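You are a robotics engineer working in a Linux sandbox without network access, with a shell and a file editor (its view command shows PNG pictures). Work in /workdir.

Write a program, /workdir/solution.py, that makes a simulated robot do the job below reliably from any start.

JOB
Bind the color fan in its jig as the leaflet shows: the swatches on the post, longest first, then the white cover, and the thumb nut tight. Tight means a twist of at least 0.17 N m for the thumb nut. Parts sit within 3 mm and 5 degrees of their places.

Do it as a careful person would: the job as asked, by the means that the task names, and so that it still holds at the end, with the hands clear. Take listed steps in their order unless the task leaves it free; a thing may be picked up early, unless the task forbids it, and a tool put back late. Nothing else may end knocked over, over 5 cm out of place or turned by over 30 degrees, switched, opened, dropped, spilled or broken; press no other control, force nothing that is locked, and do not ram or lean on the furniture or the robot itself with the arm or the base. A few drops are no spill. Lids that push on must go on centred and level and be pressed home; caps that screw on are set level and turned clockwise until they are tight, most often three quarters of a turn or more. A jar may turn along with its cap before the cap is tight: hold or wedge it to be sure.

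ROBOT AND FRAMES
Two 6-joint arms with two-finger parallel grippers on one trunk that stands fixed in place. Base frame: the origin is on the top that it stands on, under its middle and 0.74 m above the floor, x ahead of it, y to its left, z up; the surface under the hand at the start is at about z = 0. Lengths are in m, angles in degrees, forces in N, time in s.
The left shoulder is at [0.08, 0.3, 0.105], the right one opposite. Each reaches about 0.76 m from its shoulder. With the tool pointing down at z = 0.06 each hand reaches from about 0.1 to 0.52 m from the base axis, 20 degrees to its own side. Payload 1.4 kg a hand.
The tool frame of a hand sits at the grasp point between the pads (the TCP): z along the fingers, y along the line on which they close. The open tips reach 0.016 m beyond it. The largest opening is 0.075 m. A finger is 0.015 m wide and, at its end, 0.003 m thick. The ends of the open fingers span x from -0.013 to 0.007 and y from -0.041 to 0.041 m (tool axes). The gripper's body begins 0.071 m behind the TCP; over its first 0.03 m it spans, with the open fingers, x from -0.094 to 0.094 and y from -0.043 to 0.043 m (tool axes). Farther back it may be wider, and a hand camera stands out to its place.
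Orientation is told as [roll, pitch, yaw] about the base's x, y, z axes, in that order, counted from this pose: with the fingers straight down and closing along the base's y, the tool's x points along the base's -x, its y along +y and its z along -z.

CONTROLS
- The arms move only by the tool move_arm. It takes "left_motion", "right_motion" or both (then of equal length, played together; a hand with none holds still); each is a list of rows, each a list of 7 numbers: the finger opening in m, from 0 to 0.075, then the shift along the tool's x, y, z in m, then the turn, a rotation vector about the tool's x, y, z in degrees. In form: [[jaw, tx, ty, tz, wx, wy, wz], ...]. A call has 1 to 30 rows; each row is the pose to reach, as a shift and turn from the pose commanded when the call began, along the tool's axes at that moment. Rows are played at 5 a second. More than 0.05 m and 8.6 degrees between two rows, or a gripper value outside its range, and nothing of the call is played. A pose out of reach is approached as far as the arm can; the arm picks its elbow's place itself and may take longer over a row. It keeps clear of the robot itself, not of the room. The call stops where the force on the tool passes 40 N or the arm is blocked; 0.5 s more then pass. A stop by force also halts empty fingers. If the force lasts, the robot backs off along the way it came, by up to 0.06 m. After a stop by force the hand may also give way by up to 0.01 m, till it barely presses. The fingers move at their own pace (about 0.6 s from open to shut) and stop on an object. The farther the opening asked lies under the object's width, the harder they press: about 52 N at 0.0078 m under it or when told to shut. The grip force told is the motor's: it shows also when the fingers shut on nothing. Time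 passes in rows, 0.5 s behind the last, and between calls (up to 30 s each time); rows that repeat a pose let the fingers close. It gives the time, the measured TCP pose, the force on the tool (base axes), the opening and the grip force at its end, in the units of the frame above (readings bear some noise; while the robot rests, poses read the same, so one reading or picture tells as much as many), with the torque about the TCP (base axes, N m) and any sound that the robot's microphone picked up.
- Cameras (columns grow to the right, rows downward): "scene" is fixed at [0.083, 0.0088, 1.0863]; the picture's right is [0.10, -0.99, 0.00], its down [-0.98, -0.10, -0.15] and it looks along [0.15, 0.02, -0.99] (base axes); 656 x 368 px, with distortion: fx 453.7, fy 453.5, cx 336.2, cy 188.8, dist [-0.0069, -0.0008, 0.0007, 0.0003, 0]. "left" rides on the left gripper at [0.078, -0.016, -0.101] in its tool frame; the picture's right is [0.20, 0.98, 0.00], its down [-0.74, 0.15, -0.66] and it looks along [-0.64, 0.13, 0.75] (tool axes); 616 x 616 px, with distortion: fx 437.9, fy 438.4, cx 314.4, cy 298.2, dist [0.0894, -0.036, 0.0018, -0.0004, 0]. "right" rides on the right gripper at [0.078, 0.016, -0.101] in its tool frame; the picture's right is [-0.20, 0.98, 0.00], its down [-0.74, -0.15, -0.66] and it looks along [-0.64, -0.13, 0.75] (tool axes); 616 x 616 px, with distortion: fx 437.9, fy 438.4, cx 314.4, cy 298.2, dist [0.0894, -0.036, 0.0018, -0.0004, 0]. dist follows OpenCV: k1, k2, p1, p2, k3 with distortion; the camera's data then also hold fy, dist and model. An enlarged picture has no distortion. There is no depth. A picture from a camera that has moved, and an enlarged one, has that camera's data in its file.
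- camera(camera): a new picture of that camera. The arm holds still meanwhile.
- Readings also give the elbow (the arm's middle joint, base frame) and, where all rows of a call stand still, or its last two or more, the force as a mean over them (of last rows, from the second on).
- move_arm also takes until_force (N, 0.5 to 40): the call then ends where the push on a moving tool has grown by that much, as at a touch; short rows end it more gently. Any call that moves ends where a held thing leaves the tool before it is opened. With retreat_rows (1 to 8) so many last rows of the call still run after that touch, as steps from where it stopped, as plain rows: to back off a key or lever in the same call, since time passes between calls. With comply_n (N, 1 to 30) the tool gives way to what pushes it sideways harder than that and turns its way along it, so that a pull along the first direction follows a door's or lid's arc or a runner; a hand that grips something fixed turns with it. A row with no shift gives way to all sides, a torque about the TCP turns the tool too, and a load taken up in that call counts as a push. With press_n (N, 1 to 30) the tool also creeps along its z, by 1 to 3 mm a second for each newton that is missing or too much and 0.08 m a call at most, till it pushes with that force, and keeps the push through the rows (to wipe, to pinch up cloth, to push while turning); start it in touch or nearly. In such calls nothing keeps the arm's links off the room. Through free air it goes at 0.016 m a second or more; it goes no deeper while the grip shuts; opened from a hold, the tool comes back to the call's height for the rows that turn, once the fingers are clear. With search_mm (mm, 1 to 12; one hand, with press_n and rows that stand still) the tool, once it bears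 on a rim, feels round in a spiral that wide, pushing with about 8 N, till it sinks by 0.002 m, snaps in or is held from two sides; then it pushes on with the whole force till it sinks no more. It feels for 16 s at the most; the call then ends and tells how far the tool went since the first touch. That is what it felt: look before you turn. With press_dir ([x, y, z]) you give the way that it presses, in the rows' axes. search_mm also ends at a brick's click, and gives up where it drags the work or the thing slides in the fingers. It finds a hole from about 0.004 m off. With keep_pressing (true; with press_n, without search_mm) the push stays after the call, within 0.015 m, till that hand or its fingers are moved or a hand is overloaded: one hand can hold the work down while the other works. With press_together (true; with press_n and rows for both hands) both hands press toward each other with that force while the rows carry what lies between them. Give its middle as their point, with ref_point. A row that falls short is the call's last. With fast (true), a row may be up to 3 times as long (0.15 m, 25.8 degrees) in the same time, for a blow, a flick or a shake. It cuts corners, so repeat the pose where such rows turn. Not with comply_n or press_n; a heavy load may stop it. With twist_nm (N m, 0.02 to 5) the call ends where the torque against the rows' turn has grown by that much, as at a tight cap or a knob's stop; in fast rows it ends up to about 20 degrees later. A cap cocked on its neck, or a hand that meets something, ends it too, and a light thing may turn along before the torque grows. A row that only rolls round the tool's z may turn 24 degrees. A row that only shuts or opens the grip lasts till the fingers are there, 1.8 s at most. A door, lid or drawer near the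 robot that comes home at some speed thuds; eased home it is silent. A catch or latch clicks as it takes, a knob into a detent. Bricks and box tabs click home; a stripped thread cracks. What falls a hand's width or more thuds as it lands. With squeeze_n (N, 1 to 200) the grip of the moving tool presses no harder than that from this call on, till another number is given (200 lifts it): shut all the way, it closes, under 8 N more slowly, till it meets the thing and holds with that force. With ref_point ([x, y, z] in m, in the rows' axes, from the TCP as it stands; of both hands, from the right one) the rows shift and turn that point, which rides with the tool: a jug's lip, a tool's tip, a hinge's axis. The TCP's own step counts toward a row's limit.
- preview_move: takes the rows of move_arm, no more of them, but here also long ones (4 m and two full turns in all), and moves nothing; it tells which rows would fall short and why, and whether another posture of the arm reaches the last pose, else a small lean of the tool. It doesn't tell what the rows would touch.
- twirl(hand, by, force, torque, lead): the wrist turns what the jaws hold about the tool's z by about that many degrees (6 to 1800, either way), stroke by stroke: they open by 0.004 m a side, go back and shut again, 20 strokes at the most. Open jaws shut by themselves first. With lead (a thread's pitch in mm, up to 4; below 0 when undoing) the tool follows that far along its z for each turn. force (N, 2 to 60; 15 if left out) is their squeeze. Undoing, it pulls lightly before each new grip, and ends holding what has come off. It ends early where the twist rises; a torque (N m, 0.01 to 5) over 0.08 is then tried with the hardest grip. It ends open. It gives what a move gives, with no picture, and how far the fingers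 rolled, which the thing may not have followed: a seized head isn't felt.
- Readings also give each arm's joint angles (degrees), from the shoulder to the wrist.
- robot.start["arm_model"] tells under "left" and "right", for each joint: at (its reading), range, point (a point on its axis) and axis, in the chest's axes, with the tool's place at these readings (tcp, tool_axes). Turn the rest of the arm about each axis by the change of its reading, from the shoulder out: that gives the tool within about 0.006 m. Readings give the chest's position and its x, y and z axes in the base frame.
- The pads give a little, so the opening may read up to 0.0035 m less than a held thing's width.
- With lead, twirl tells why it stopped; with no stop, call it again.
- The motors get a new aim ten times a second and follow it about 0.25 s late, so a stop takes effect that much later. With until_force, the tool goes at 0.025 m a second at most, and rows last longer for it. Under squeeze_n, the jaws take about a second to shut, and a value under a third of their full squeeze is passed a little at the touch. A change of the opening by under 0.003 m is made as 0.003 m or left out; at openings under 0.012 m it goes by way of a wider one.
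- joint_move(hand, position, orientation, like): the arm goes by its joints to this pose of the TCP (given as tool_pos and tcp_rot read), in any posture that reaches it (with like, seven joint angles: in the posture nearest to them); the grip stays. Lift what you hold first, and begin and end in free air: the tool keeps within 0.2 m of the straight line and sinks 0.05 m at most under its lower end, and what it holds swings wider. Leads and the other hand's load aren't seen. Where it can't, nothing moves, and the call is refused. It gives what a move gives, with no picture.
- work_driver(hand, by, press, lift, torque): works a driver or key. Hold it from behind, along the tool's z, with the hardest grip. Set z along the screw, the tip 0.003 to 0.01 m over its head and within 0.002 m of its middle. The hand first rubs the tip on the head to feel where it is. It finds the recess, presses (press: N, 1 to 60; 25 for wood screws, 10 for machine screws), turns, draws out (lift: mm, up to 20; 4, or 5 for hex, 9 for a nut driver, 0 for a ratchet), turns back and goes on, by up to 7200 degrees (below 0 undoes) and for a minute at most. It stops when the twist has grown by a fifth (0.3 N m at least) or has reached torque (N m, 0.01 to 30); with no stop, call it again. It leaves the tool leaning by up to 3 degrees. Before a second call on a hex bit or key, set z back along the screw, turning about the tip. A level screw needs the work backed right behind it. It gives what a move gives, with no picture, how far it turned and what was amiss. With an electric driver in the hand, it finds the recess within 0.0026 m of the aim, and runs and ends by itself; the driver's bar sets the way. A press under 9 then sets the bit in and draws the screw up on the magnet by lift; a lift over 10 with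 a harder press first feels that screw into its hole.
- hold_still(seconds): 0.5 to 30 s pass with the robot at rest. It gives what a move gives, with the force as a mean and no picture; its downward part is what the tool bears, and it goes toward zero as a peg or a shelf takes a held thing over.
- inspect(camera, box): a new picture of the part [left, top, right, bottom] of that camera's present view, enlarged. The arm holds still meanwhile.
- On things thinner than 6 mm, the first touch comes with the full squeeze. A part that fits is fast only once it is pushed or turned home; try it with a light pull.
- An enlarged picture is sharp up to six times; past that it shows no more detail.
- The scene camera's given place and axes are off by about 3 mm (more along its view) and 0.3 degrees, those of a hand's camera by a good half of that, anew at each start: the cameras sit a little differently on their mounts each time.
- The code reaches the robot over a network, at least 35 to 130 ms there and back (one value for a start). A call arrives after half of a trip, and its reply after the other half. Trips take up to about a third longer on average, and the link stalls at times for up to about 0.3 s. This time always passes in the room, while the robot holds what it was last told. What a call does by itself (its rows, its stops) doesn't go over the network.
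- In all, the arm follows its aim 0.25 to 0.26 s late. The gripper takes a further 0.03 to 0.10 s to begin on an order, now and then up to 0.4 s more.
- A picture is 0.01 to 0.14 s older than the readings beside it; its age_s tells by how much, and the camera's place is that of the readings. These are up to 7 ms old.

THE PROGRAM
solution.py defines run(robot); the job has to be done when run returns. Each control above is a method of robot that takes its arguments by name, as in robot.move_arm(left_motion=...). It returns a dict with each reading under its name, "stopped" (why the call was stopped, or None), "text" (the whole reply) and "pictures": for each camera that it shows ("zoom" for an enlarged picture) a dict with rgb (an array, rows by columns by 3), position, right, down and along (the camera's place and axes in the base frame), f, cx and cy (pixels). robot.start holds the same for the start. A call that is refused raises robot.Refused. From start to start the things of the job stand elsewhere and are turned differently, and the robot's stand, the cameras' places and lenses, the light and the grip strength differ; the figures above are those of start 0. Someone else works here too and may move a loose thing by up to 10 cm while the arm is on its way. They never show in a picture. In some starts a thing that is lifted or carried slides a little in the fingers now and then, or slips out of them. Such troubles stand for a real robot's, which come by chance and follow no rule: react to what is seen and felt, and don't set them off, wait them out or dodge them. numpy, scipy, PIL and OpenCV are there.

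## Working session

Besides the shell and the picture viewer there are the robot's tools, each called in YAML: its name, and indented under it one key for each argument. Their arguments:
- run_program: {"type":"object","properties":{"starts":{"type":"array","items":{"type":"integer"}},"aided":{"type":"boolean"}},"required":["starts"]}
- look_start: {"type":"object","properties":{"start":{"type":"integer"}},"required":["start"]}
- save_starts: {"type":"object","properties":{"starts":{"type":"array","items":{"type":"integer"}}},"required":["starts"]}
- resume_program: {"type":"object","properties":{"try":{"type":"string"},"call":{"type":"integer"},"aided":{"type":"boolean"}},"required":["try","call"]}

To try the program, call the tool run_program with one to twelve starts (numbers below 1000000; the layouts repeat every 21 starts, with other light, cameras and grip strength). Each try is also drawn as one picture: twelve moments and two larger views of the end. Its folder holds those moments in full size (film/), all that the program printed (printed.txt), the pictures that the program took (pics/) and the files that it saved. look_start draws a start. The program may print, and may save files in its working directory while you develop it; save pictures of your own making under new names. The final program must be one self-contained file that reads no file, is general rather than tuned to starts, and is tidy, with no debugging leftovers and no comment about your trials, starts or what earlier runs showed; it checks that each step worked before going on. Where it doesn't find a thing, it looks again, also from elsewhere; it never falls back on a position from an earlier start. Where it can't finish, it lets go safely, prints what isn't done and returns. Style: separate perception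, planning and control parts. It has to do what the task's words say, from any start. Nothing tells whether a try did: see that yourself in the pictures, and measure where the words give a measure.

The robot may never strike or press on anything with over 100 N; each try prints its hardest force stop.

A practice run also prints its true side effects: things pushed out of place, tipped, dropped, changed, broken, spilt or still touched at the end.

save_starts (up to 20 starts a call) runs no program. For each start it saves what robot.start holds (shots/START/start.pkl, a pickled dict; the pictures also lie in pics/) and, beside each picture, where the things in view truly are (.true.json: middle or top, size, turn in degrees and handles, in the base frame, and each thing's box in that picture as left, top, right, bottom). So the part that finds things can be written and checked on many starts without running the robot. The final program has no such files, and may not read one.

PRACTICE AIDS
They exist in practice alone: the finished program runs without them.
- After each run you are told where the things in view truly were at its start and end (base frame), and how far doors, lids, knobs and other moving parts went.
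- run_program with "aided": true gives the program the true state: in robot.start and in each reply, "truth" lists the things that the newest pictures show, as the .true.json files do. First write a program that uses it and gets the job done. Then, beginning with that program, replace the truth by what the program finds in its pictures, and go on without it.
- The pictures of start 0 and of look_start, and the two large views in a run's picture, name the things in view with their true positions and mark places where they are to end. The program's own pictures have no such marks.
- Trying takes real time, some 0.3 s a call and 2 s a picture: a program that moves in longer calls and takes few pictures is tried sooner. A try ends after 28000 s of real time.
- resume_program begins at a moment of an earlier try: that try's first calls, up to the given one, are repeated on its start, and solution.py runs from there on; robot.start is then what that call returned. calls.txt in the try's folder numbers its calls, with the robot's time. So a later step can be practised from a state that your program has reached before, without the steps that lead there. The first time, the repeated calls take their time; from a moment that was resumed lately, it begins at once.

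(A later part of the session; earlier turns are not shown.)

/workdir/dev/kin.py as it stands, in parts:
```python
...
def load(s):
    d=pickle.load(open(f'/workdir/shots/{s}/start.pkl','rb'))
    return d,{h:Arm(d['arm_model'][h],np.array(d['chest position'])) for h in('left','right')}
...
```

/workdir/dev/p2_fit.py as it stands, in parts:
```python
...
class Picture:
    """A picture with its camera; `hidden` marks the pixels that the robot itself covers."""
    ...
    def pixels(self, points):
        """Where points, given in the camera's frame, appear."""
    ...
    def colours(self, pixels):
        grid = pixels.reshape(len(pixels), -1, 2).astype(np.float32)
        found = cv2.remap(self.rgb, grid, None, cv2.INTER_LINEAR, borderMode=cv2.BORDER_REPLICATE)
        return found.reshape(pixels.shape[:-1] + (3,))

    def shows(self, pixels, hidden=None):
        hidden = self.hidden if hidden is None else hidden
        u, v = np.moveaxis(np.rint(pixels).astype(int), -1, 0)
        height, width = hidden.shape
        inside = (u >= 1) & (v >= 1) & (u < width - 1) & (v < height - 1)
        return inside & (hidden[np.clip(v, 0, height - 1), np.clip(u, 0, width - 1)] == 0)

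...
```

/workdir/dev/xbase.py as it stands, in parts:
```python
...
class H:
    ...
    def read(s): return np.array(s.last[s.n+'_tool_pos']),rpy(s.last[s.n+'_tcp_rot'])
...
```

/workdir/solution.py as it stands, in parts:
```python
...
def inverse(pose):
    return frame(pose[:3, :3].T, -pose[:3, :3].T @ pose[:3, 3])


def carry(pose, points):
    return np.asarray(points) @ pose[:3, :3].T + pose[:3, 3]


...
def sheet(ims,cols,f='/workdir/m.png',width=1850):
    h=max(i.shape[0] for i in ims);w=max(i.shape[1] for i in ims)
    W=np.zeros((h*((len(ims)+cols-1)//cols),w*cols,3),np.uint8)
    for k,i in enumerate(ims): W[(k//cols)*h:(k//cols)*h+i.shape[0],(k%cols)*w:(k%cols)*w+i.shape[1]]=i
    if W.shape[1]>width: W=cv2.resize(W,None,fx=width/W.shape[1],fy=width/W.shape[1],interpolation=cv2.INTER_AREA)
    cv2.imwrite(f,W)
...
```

run_program:
  starts: [10,11,12,13,14,15,16,17,18,19]
  aided: true

```text
start 10: the program ran to its end; ended at 10 s after 11 calls; force stops 0; side effects: none; picture: runs/007_start10/film.png
truly, at the start (base frame, m): red swatch middle [0.395, -0.403, 0.014], turned -116.0 degrees; orange swatch middle [0.407, 0.09, 0.014], turned -115.0 degrees; yellow swatch middle [0.284, 0.149, 0.014], turned -115.0 degrees; green swatch middle [0.457, -0.433, 0.014], turned -116.0 degrees; blue swatch middle [0.345, 0.12, 0.014], turned -115.0 degrees; fan front cover middle [0.334, -0.374, 0.014], turned -116.0 degrees; thumb nut middle [0.157, 0.034, 0.008], turned 174.0 degrees; drying rest middle [0.395, -0.403, 0.006], turned -116.0 degrees; fan back cover middle [0.318, -0.15, 0.028], turned -90.0 degrees; drying rest middle [0.345, 0.12, 0.006], turned -115.0 degrees; fan leaflet middle [0.604, -0.069, 0.133],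 turned -83.0 degrees
truly, at the end (base frame, m): red swatch middle [0.395, -0.403, 0.014], turned -116.0 degrees; orange swatch middle [0.407, 0.09, 0.014], turned -115.0 degrees; yellow swatch middle [0.284, 0.149, 0.014], turned -115.0 degrees; green swatch middle [0.457, -0.433, 0.014], turned -116.0 degrees; blue swatch middle [0.345, 0.12, 0.014], turned -115.0 degrees; fan front cover middle [0.334, -0.374, 0.014], turned -116.0 degrees; thumb nut middle [0.157, 0.034, 0.008], turned 174.0 degrees; drying rest middle [0.395, -0.403, 0.006], turned -116.0 degrees; fan back cover middle [0.318, -0.15, 0.028], turned -90.0 degrees

start 11: the program ran to its end; ended at 10 s after 13 calls; force stops 0; side effects: none; picture: runs/007_start11/film.png
truly, at the start (base frame, m): red swatch middle [0.578, -0.51, 0.014], turned -77.0 degrees; orange swatch middle [0.299, -0.032, 0.014], turned -69.0 degrees; yellow swatch middle [0.172, -0.081, 0.014], turned -69.0 degrees; green swatch middle [0.644, -0.495, 0.014], turned -77.0 degrees; blue swatch middle [0.236, -0.057, 0.014], turned -69.0 degrees; fan front cover middle [0.511, -0.525, 0.014], turned -77.0 degrees; thumb nut middle [0.429, -0.07, 0.008], turned -70.0 degrees; drying rest middle [0.236, -0.057, 0.006], turned -69.0 degrees; drying rest middle [0.578, -0.51, 0.006], turned -77.0 degrees; fan leaflet middle [0.665, -0.05, 0.133], turned -34.0 degrees
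truly, at the end (base frame, m): red swatch middle [0.578, -0.51, 0.014], turned -77.0 degrees; orange swatch middle [0.299, -0.032, 0.014], turned -69.0 degrees; yellow swatch middle [0.172, -0.081, 0.014], turned -69.0 degrees; green swatch middle [0.644, -0.495, 0.014], turned -77.0 degrees; blue swatch middle [0.236, -0.057, 0.014], turned -69.0 degrees; fan front cover middle [0.511, -0.525, 0.014], turned -77.0 degrees; thumb nut middle [0.429, -0.07, 0.008], turned -70.0 degrees

start 12: the program ran to its end; ended at 10 s after 11 calls; force stops 0; side effects: none; picture: runs/007_start12/film.png
truly, at the start (base frame, m): red swatch middle [0.247, -0.358, 0.014], turned -81.0 degrees; orange swatch middle [0.324, 0.136, 0.014], turned -82.0 degrees; yellow swatch middle [0.189, 0.117, 0.014], turned -82.0 degrees; green swatch middle [0.314, -0.348, 0.014], turned -81.0 degrees; blue swatch middle [0.256, 0.127, 0.014], turned -82.0 degrees; fan front cover middle [0.18, -0.368, 0.014], turned -81.0 degrees; thumb nut middle [0.386, 0.018, 0.008], turned -57.0 degrees; drying rest middle [0.247, -0.358, 0.006], turned -81.0 degrees; fan leaflet middle [0.563, -0.118, 0.133], turned -89.0 degrees; drying rest middle [0.256, 0.127, 0.006], turned -82.0 degrees; fan back cover middle [0.268, -0.1, 0.028], turned -90.0 degrees
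truly, at the end (base frame, m): red swatch middle [0.247, -0.358, 0.014], turned -81.0 degrees; orange swatch middle [0.324, 0.136, 0.014], turned -82.0 degrees; yellow swatch middle [0.189, 0.117, 0.014], turned -82.0 degrees; green swatch middle [0.314, -0.348, 0.014], turned -81.0 degrees; blue swatch middle [0.256, 0.127, 0.014], turned -82.0 degrees; thumb nut middle [0.386, 0.018, 0.008], turned -57.0 degrees; drying rest middle [0.247, -0.358, 0.006], turned -81.0 degrees; drying rest middle [0.256, 0.127, 0.006], turned -82.0 degrees

start 13: the program ran to its end; ended at 10 s after 11 calls; force stops 0; side effects: none; picture: runs/007_start13/film.png
truly, at the start (base frame, m): red swatch middle [0.337, -0.355, 0.014], turned -103.0 degrees; orange swatch middle [0.344, 0.159, 0.014], turned -99.0 degrees; yellow swatch middle [0.209, 0.179, 0.014], turned -99.0 degrees; green swatch middle [0.404, -0.37, 0.014], turned -103.0 degrees; blue swatch middle [0.277, 0.169, 0.014], turned -99.0 degrees; fan front cover middle [0.271, -0.34, 0.014], turned -103.0 degrees; thumb nut middle [0.423, -0.241, 0.008], turned -114.0 degrees; drying rest middle [0.337, -0.355, 0.006], turned -103.0 degrees; drying rest middle [0.277, 0.169, 0.006], turned -99.0 degrees; fan back cover middle [0.318, -0.1, 0.028], turned -90.0 degrees; fan leaflet middle [0.602, -0.148, 0.133], turned -77.0 degrees
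truly, at the end (base frame, m): red swatch middle [0.337, -0.355, 0.014], turned -103.0 degrees; orange swatch middle [0.344, 0.159, 0.014], turned -99.0 degrees; yellow swatch middle [0.209, 0.179, 0.014], turned -99.0 degrees; green swatch middle [0.404, -0.37, 0.014], turned -103.0 degrees; blue swatch middle [0.277, 0.169, 0.014], turned -99.0 degrees; fan front cover middle [0.271, -0.34, 0.014], turned -103.0 degrees; thumb nut middle [0.423, -0.241, 0.008], turned -114.0 degrees; drying rest middle [0.337, -0.355, 0.006], turned -103.0 degrees; drying rest middle [0.277, 0.169, 0.006], turned -99.0 degrees; fan back cover middle [0.318, -0.1, 0.028], turned -90.0 degrees

start 14: the program ran to its end; ended at 10 s after 13 calls; force stops 0; side effects: none; picture: runs/007_start14/film.png
truly, at the start (base frame, m): red swatch middle [0.349, -0.381, 0.014], turned -108.0 degrees; orange swatch middle [0.414, 0.091, 0.014], turned -120.0 degrees; yellow swatch middle [0.297, 0.159, 0.014], turned -120.0 degrees; green swatch middle [0.413, -0.402, 0.014], turned -108.0 degrees; blue swatch middle [0.355, 0.125, 0.014], turned -120.0 degrees; fan front cover middle [0.284, -0.36, 0.014], turned -108.0 degrees; thumb nut middle [0.165, -0.204, 0.008], turned -27.0 degrees; drying rest middle [0.349, -0.381, 0.006], turned -108.0 degrees; drying rest middle [0.355, 0.125, 0.006], turned -120.0 degrees; fan back cover middle [0.318, -0.1, 0.028], turned -90.0 degrees; fan leaflet middle [0.608, -0.126, 0.133], turned -93.0 degrees
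truly, at the end (base frame, m): red swatch middle [0.349, -0.381, 0.014], turned -108.0 degrees; orange swatch middle [0.414, 0.091, 0.014], turned -120.0 degrees; yellow swatch middle [0.297, 0.159, 0.014], turned -120.0 degrees; green swatch middle [0.413, -0.402, 0.014], turned -108.0 degrees; blue swatch middle [0.355, 0.125, 0.014], turned -120.0 degrees; fan front cover middle [0.284, -0.36, 0.014], turned -108.0 degrees; thumb nut middle [0.165, -0.204, 0.008], turned -27.0 degrees; drying rest middle [0.349, -0.381, 0.006], turned -108.0 degrees

start 15: the program ran to its end; ended at 10 s after 13 calls; force stops 0; side effects: none; picture: runs/007_start15/film.png
truly, at the start (base frame, m): red swatch middle [0.24, -0.419, 0.014], turned -96.0 degrees; orange swatch middle [0.311, 0.089, 0.014], turned -85.0 degrees; yellow swatch middle [0.176, 0.078, 0.014], turned -85.0 degrees; green swatch middle [0.308, -0.426, 0.014], turned -96.0 degrees; blue swatch middle [0.243, 0.084, 0.014], turned -85.0 degrees; fan front cover middle [0.172, -0.413, 0.014], turned -96.0 degrees; thumb nut middle [0.42, -0.126, 0.008], turned -72.0 degrees; drying rest middle [0.24, -0.419, 0.006], turned -96.0 degrees; drying rest middle [0.243, 0.084, 0.006], turned -85.0 degrees; fan back cover middle [0.318, -0.15, 0.028], turned -90.0 degrees
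truly, at the end (base frame, m): red swatch middle [0.24, -0.419, 0.014], turned -96.0 degrees; orange swatch middle [0.311, 0.089, 0.014], turned -85.0 degrees; yellow swatch middle [0.176, 0.078, 0.014], turned -85.0 degrees; green swatch middle [0.308, -0.426, 0.014], turned -96.0 degrees; blue swatch middle [0.243, 0.084, 0.014], turned -85.0 degrees; fan front cover middle [0.172, -0.413, 0.014], turned -96.0 degrees; thumb nut middle [0.42, -0.126, 0.008], turned -72.0 degrees; drying rest middle [0.24, -0.419, 0.006], turned -96.0 degrees; fan back cover middle [0.318, -0.15, 0.028], turned -90.0 degrees

start 16: the program ran to its end; ended at 11 s after 13 calls; force stops 0; side effects: none; picture: runs/007_start16/film.png
truly, at the start (base frame, m): red swatch middle [0.251, -0.411, 0.014], turned -102.0 degrees; orange swatch middle [0.452, 0.134, 0.014], turned -85.0 degrees; yellow swatch middle [0.317, 0.121, 0.014], turned -85.0 degrees; green swatch middle [0.317, -0.425, 0.014], turned -102.0 degrees; blue swatch middle [0.385, 0.128, 0.014], turned -85.0 degrees; fan front cover middle [0.184, -0.396, 0.014], turned -102.0 degrees; thumb nut middle [0.175, -0.147, 0.008], turned -32.0 degrees; drying rest middle [0.251, -0.411, 0.006], turned -102.0 degrees; drying rest middle [0.385, 0.128, 0.006], turned -85.0 degrees; fan back cover middle [0.268, -0.15, 0.028], turned -90.0 degrees; fan leaflet middle [0.496, -0.189, 0.133], turned -94.0 degrees
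truly, at the end (base frame, m): red swatch middle [0.251, -0.411, 0.014], turned -102.0 degrees; orange swatch middle [0.452, 0.134, 0.014], turned -85.0 degrees; yellow swatch middle [0.317, 0.121, 0.014], turned -85.0 degrees; green swatch middle [0.317, -0.425, 0.014], turned -102.0 degrees; blue swatch middle [0.385, 0.128, 0.014], turned -85.0 degrees; fan front cover middle [0.184, -0.396, 0.014], turned -102.0 degrees; thumb nut middle [0.175, -0.147, 0.008], turned -32.0 degrees; drying rest middle [0.251, -0.411, 0.006], turned -102.0 degrees; fan back cover middle [0.268, -0.15, 0.028], turned -90.0 degrees

start 17: the program ran to its end; ended at 10 s after 11 calls; force stops 0; side effects: none; picture: runs/007_start17/film.png
truly, at the start (base frame, m): red swatch middle [0.323, -0.363, 0.014], turned -84.0 degrees; orange swatch middle [0.465, 0.118, 0.014], turned -123.0 degrees; yellow swatch middle [0.35, 0.191, 0.014], turned -123.0 degrees; green swatch middle [0.39, -0.355, 0.014], turned -84.0 degrees; blue swatch middle [0.407, 0.154, 0.014], turned -123.0 degrees; fan front cover middle [0.255, -0.37, 0.014], turned -84.0 degrees; thumb nut middle [0.393, -0.246, 0.008], turned -73.0 degrees; drying rest middle [0.323, -0.363, 0.006], turned -84.0 degrees; drying rest middle [0.407, 0.154, 0.006], turned -123.0 degrees; fan leaflet middle [0.571, -0.214, 0.133], turned -82.0 degrees; fan back cover middle [0.318, -0.1, 0.028], turned -90.0 degrees
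truly, at the end (base frame, m): red swatch middle [0.323, -0.363, 0.014], turned -84.0 degrees; orange swatch middle [0.465, 0.118, 0.014], turned -123.0 degrees; yellow swatch middle [0.35, 0.191, 0.014], turned -123.0 degrees; green swatch middle [0.39, -0.355, 0.014], turned -84.0 degrees; blue swatch middle [0.407, 0.154, 0.014], turned -123.0 degrees; fan front cover middle [0.255, -0.37, 0.014], turned -84.0 degrees; thumb nut middle [0.393, -0.246, 0.008], turned -73.0 degrees; drying rest middle [0.323, -0.363, 0.006], turned -84.0 degrees

start 18: the program ran to its end; ended at 10 s after 13 calls; force stops 0; side effects: none; picture: runs/007_start18/film.png
truly, at the start (base frame, m): red swatch middle [0.657, -0.455, 0.014], turned -36.0 degrees; orange swatch middle [0.23, -0.04, 0.014], turned -26.0 degrees; yellow swatch middle [0.169, -0.162, 0.014], turned -26.0 degrees; green swatch middle [0.697, -0.4, 0.014], turned -36.0 degrees; blue swatch middle [0.199, -0.101, 0.014], turned -26.0 degrees; fan front cover middle [0.617, -0.51, 0.014], turned -36.0 degrees; thumb nut middle [0.315, -0.159, 0.008], turned 64.0 degrees; fan leaflet middle [0.662, -0.058, 0.133], turned -59.0 degrees
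truly, at the end (base frame, m): red swatch middle [0.657, -0.455, 0.014], turned -36.0 degrees; orange swatch middle [0.23, -0.04, 0.014], turned -26.0 degrees; yellow swatch middle [0.169, -0.162, 0.014], turned -26.0 degrees; green swatch middle [0.697, -0.4, 0.014], turned -36.0 degrees; blue swatch middle [0.199, -0.101, 0.014], turned -26.0 degrees; fan front cover middle [0.617, -0.51, 0.014], turned -36.0 degrees; thumb nut middle [0.315, -0.159, 0.008], turned 64.0 degrees; drying rest middle [0.199, -0.101, 0.006], turned -26.0 degrees

start 19: the program ran to its end; ended at 11 s after 13 calls; force stops 0; side effects: none; picture: runs/007_start19/film.png
truly, at the start (base frame, m): red swatch middle [0.342, -0.428, 0.014], turned -71.0 degrees; orange swatch middle [0.311, 0.122, 0.014], turned -96.0 degrees; yellow swatch middle [0.176, 0.136, 0.014], turned -96.0 degrees; green swatch middle [0.406, -0.406, 0.014], turned -71.0 degrees; blue swatch middle [0.244, 0.129, 0.014], turned -96.0 degrees; fan front cover middle [0.277, -0.449, 0.014], turned -71.0 degrees; thumb nut middle [0.25, -0.157, 0.008], turned -53.0 degrees; drying rest middle [0.342, -0.428, 0.006], turned -71.0 degrees; fan back cover middle [0.318, -0.15, 0.028], turned -90.0 degrees; drying rest middle [0.244, 0.129, 0.006], turned -96.0 degrees; fan leaflet middle [0.589, -0.076, 0.133], turned -76.0 degrees
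truly, at the end (base frame, m): red swatch middle [0.342, -0.428, 0.014], turned -71.0 degrees; orange swatch middle [0.311, 0.122, 0.014], turned -96.0 degrees; yellow swatch middle [0.176, 0.136, 0.014], turned -96.0 degrees; green swatch middle [0.406, -0.406, 0.014], turned -71.0 degrees; blue swatch middle [0.244, 0.129, 0.014], turned -96.0 degrees; fan front cover middle [0.277, -0.449, 0.014], turned -71.0 degrees; thumb nut middle [0.25, -0.157, 0.008], turned -53.0 degrees; drying rest middle [0.342, -0.428, 0.006], turned -71.0 degrees; drying rest middle [0.244, 0.129, 0.006], turned -96.0 degrees
```

```bash
cd /workdir
cat > dev/x8.py <<'E'
for f in('p1_common','p2_fit','dbg'): exec(open(f'/workdir/dev/{f}.py').read())
def log(s): return pickle.load(open(f'/workdir/runs/00{6+s//10}_start{s}/log.pkl','rb'))
if __name__=='__main__':
  ims=[]
  for s in(0,3,5,11,13,16,17,18):
    L=log(s); xs=np.arange(0.85,-0.02,-0.002); ys=np.arange(0.42,-0.7,-0.002)
    G=np.stack(np.broadcast_arrays(xs[:,None],ys[None],0.014),-1); M=np.zeros(G.shape,np.float32)
    for e in L:
        if e['tag']=='park':
            p=Picture(e['pic']); uv=p.pixels(carry(inverse(p.pose),G)); ok=p.shows(uv); M[ok]=p.colours(uv)[ok]
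    ims.append(M[...,::-1].astype(np.uint8))
  sheet(ims,4)
E
python3 dev/x8.py
```

```text
(no output)
```

View /workdir/m.png

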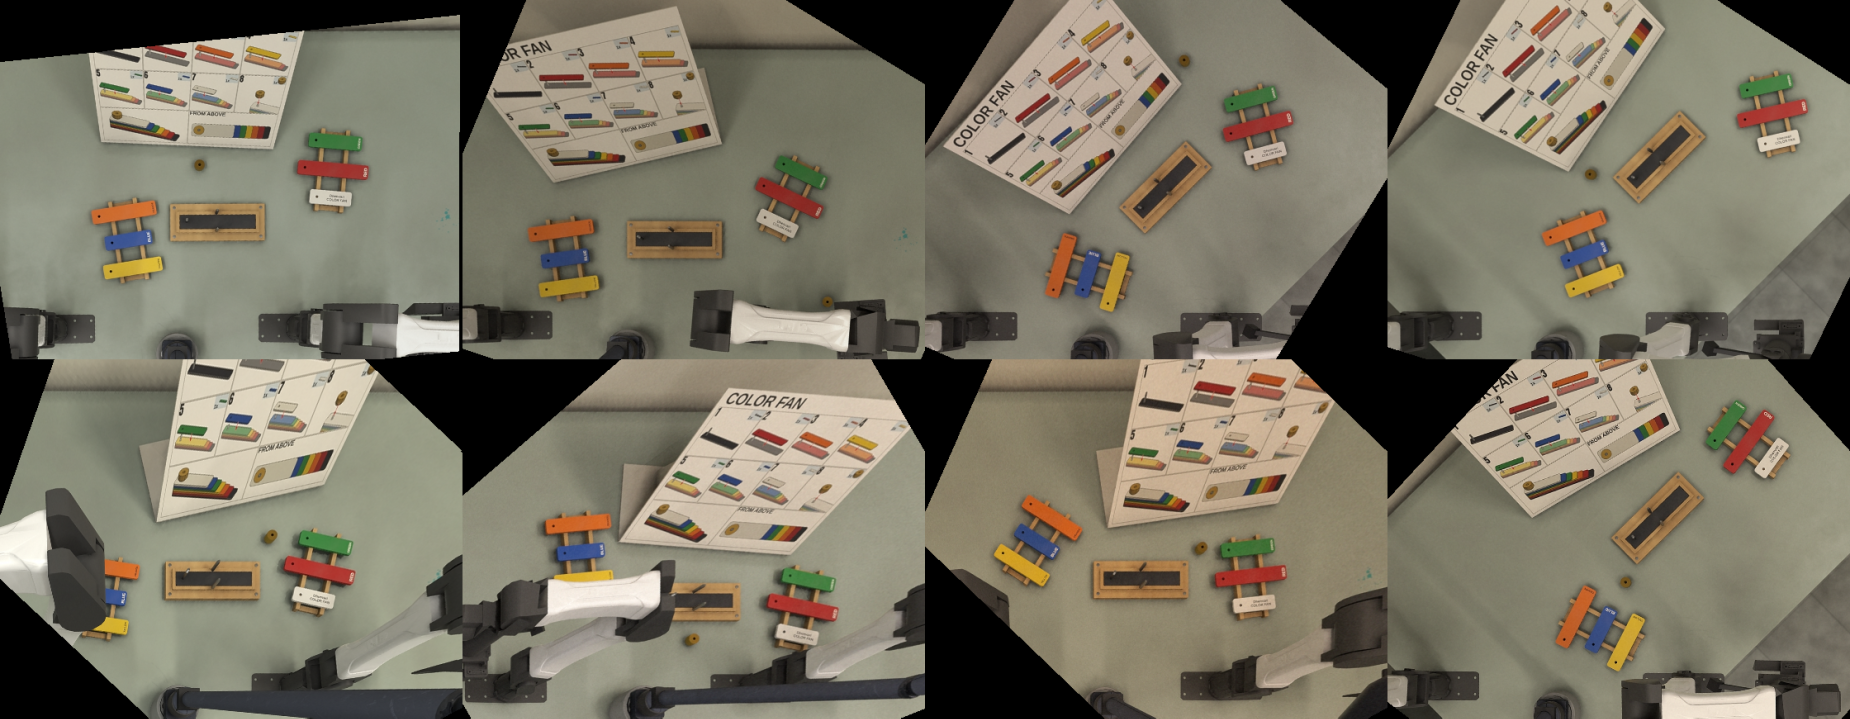

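```bash
cd /workdir && ls dev && cat dev/p1_common.py dev/p2_fit.py
```

```text
cal1.pkl
dbg.py
kin.py
mont.py
p1_common.py
p2_fit.py
p4_arm.py
reach.py
rect.py
x1.py
x2.py
x3.py
x4.py
x5.py
x6.py
x7.py
x8.py
xbase.py
"""Bind a color fan: swatches and cover onto the post of the jig, then the thumb nut.

The file has four parts: geometry, perception, planning and control.
Lengths are in metres; angles are in degrees where nothing else is said.
Poses are 4 x 4 matrices; a_in_b is the pose of a in the frame of b.
"""
import itertools
from collections import namedtuple

import cv2
import numpy as np
from scipy.spatial.transform import Rotation

# --------------------------------------------------------------------------------------
# Geometry
# --------------------------------------------------------------------------------------

X, Y, Z = np.eye(3)
FINGERS_DOWN = np.diag([-1.0, 1.0, -1.0, 1.0])


def frame(rotation=np.eye(3), position=(0, 0, 0)):
    pose = np.eye(4)
    pose[:3, :3], pose[:3, 3] = rotation, position
    return pose


def shift(x=0.0, y=0.0, z=0.0):
    return frame(position=(x, y, z))


def turn(axis, degrees):
    return frame(Rotation.from_rotvec(np.asarray(axis) * np.radians(degrees)).as_matrix())


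def flat(position, yaw):
    """A level pose."""
    return shift(*position) @ turn(Z, yaw)


def inverse(pose):
    return frame(pose[:3, :3].T, -pose[:3, :3].T @ pose[:3, 3])


def carry(pose, points):
    return np.asarray(points) @ pose[:3, :3].T + pose[:3, 3]


def from_step(step):
    """The pose given by a shift and a rotation vector in radians."""
    return frame(Rotation.from_rotvec(step[3:]).as_matrix(), step[:3])


def to_step(pose):
    return np.r_[pose[:3, 3], Rotation.from_matrix(pose[:3, :3]).as_rotvec()]


def gap_between(a, b):
    """Distance and angle between two poses."""
    step = to_step(inverse(a) @ b)
    return np.linalg.norm(step[:3]), np.degrees(np.linalg.norm(step[3:]))


def blend(a, b, share):
    return a @ from_step(to_step(inverse(a) @ b) * share)


def yaw_of(pose):
    return np.degrees(np.arctan2(pose[1, 0], pose[0, 0]))


def lean_of(pose):
    """Angle between the pose's z and the vertical."""
    return np.degrees(np.arccos(np.clip(pose[2, 2], -1, 1)))


def wrap(degrees):
    return (degrees + 180) % 360 - 180


def unit(vectors):
    return vectors / np.maximum(np.linalg.norm(vectors, axis=-1, keepdims=True), 1e-12)


def box_corners(xs, ys, zs):
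    return np.array(list(itertools.product(xs, ys, zs)), float)


def circle(radius, count=24):
    angles = np.linspace(0, 2 * np.pi, count, endpoint=False)
    return radius * np.c_[np.cos(angles), np.sin(angles), np.zeros(count)]


def spread(position, tilt, yaw):
    """Covariance of a pose: position in metres (one number or three), angles in degrees."""
    return np.diag(np.r_[np.ones(3) * position, np.radians([tilt, tilt, yaw])] ** 2)


# --------------------------------------------------------------------------------------
# Perception: pictures and the fitting of outlines
# --------------------------------------------------------------------------------------

class Picture:
    """A picture with its camera; `hidden` marks the pixels that the robot itself covers."""

    def __init__(self, data):
        self.rgb = np.ascontiguousarray(data["rgb"], np.float32)
        axes = np.array([data["right"], data["down"], data["along"]]).T
        self.pose = frame(Rotation.from_matrix(axes).as_matrix(), data["position"])
        self.focal = np.array([data["f"], data.get("fy", data["f"])])
        self.centre = np.array([data["cx"], data["cy"]])
        self.dist = data.get("dist")
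        self.hidden = np.zeros(self.rgb.shape[:2], np.uint8)

    def pixels(self, points):
        """Where points, given in the camera's frame, appear."""
        xy = points[..., :2] / np.maximum(points[..., 2:], 1e-3)
        if self.dist is not None:
            k1, k2, p1, p2, k3 = self.dist
            x, y = xy[..., 0], xy[..., 1]
            r2 = np.minimum(x * x + y * y, 1.5)
            gain = 1 + r2 * (k1 + r2 * (k2 + r2 * k3))
            xy = np.stack([x * gain + 2 * p1 * x * y + p2 * (r2 + 2 * x * x),
                           y * gain + p1 * (r2 + 2 * y * y) + 2 * p2 * x * y], -1)
        return np.clip(xy * self.focal + self.centre, -2e4, 2e4)

    def colours(self, pixels):
        grid = pixels.reshape(len(pixels), -1, 2).astype(np.float32)
        found = cv2.remap(self.rgb, grid, None, cv2.INTER_LINEAR, borderMode=cv2.BORDER_REPLICATE)
        return found.reshape(pixels.shape[:-1] + (3,))

    def shows(self, pixels, hidden=None):
        hidden = self.hidden if hidden is None else hidden
        u, v = np.moveaxis(np.rint(pixels).astype(int), -1, 0)
        height, width = hidden.shape
        inside = (u >= 1) & (v >= 1) & (u < width - 1) & (v < height - 1)
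        return inside & (hidden[np.clip(v, 0, height - 1), np.clip(u, 0, width - 1)] == 0)

    def covered_by(self, bodies, margin=0.0):
        """`hidden` with convex bodies added, each given by points in the camera's frame."""
        mask = self.hidden.copy()
        for body in bodies:
            body = body[body[:, 2] > 0.01]
            if len(body) < 3:
                continue
            hull = cv2.convexHull(np.rint(self.pixels(body)).astype(np.int32))
            cv2.fillConvexPoly(mask, hull, 1)
            width = int(2 * margin * self.focal[0] / body[:, 2].mean())
            if width:
                cv2.polylines(mask, [hull], True, 1, min(width, 200))
        return mask


# Points on edges, with the edge's direction and the way from the inside to the outside.
# `measure` turns colours into a number that falls by about one across such an edge.
Edges = namedtuple("Edges", "name points along outward measure")
Fit = namedtuple("Fit", "pose covariance found expected")


def ring_edges(name, centre, radius, measure, inward=False, count=16):
    outward = circle(1.0, count)
    return Edges(name, centre + radius * outward, np.cross(Z, outward),
                 -outward if inward else outward, measure)


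def line_edges(name, start, end, outward, measure, pitch=0.002):
    start, end = np.array(start, float), np.array(end, float)
    count = max(2, int(np.linalg.norm(end - start) / pitch + 0.3))
    points = start + (np.arange(count)[:, None] + 0.5) / count * (end - start)
    return Edges(name, points, np.tile(unit(end - start), (count, 1)),
                 np.tile(outward, (count, 1)), measure)


def some_edges(edges, keep):
    return edges._replace(points=edges.points[keep], along=edges.along[keep],
                          outward=edges.outward[keep])


def trace_edges(picture, pose, edges, reach, hidden):
    """Search across each edge point, `reach` metres to either side, for the edge in the picture.

    Returns the points in view, the edge's pixels, its normals and which were found.
    """
    points = carry(pose, edges.points)
    pixels = picture.pixels(points)
    along = unit(picture.pixels(carry(pose, edges.points + 1e-4 * edges.along)) - pixels)
    normal = along[:, ::-1] * [1, -1]
    outward = picture.pixels(carry(pose, edges.points + 1e-4 * edges.outward)) - pixels
    normal *= np.where(np.sum(normal * outward, 1) < 0, -1, 1)[:, None]
    seen = (points[:, 2] > 0.02) & picture.shows(pixels + 4 * normal, hidden) \
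        & picture.shows(pixels - 4 * normal, hidden)
    if not seen.any():
        return None
    pixels, along, normal = pixels[seen], along[seen], normal[seen]
    width = np.clip(reach * picture.focal[0] / points[seen, 2], 1.5, 60)[:, None]
    steps = np.arange(-np.ceil(width.max()) - 4, np.ceil(width.max()) + 4.1, 0.5)
    across = pixels[:, None] + steps[:, None] * normal[:, None]
    colours = np.mean([picture.colours(across + k * along[:, None]) for k in (-1.5, 0, 1.5)], 0)
    offsets = np.arange(-3, 3.1, 0.5)
    kernel = -offsets * np.exp(-0.5 * (offsets / 1.2) ** 2)
    kernel /= kernel[kernel > 0].sum()
    fall = cv2.filter2D(edges.measure(colours).astype(np.float32), -1, kernel[None],
                        borderType=cv2.BORDER_REPLICATE)
    peak = np.zeros(fall.shape, bool)
    peak[:, 1:-1] = (fall[:, 1:-1] >= fall[:, :-2]) & (fall[:, 1:-1] > fall[:, 2:])
    usable = peak & (np.abs(steps) <= width) & picture.shows(across, hidden)
    rating = np.where(usable, fall * np.exp(-0.5 * (steps / width) ** 2), 0)
    best = np.clip(rating.argmax(1), 1, len(steps) - 2)
    rows = np.arange(len(best))
    before, top, after = (fall[rows, best + k] for k in (-1, 0, 1))
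    fine = 0.25 * (before - after) / np.minimum(before - 2 * top + after, -1e-6)
    where = steps[best] + np.clip(fine, -0.5, 0.5)
    found = (rating[rows, best] > 0) & (top > 0.15)
    return edges.points[seen], pixels + where[:, None] * normal, normal, found


def fit_outline(picture, outline, prior, covariance, reaches, bodies=(), hidden=None, start=None):
    """The pose of a thing in the camera's frame that lays its edges on those in the picture.

    `outline(eye, reach)` gives the edges as seen from the point `eye` of the thing's frame;
    `bodies` are convex bodies in that frame which hide some of them.
    """
    pose = prior if start is None else start
    belief = np.linalg.inv(covariance)
    result = Fit(pose, covariance, {}, {})
    for reach in reaches:
        mask = picture.covered_by([carry(pose, body) for body in bodies], 0.0007)
        if hidden is not None:
            mask |= hidden
        traced = [(edges.name, trace_edges(picture, pose, edges, reach, mask))
                  for edges in outline(inverse(pose)[:3, 3], reach) if len(edges.points)]
        traced = [(name, trace) for name, trace in traced if trace is not None]
        if not traced:
            break
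        names = np.concatenate([[name] * len(trace[0]) for name, trace in traced])
        points, pixels, normal, found = (np.concatenate(c) for c in zip(*[t for _, t in traced]))
        per_metre = picture.focal[0] / carry(pose, points)[:, 2]

        def misses(guess):
            return np.sum((picture.pixels(carry(guess, points)) - pixels) * normal, 1)

        for share in (1.0, 0.6, 0.4, 0.3, 0.25):
            miss = misses(pose)
            slopes = np.array([misses(pose @ from_step(s * 1e-5)) - miss
                               for s in np.eye(6)]).T / 1e-5
            scale = np.maximum(share * reach * per_metre, 0.7)
            weight = found / (1 + (miss / scale) ** 2) ** 2 / np.maximum(0.5 * scale, 1.0) ** 2
            knowledge = belief + slopes.T @ (slopes * weight[:, None])
            pull = belief @ to_step(inverse(prior) @ pose) + slopes.T @ (weight * miss)
            pose = pose @ from_step(-np.linalg.solve(knowledge, pull))
        good = found & (np.abs(misses(pose)) < np.maximum(0.0004 * per_metre, 1.0))
        kinds = sorted(set(names))
        result = Fit(pose, np.linalg.inv(knowledge),
                     {kind: int(good[names == kind].sum()) for kind in kinds},
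                     {kind: int((names == kind).sum()) for kind in kinds})
    return result


def agreement(fit, *kinds):
    """The share of the expected edge points that were found where the fit puts them."""
    kinds = kinds or fit.expected
    return sum(fit.found.get(k, 0) for k in kinds) / max(1, sum(fit.expected.get(k, 0) for k in kinds))


def gripper_bodies(gap):
    """Convex bodies, in the tool's frame, that cover the fingers and their slide."""
    sections = [(0.0165, -0.006, 0.006, 0.003), (-0.010, -0.013, 0.006, 0.007),
                (-0.046, -0.032, 0.009, 0.021), (-0.062, -0.038, 0.010, 0.024)]
    bodies = [box_corners((-0.045, 0.022), np.linspace(-0.07, 0.07, 5), (-0.060, -0.075))]
    for side in (-1, 1):
        rings = [box_corners((x0, x1), side * (gap / 2 + np.array([0, thick])), (z,))
                 for z, x0, x1, thick in sections]
        bodies += [np.vstack(pair) for pair in zip(rings, rings[1:])]
    return bodies
```

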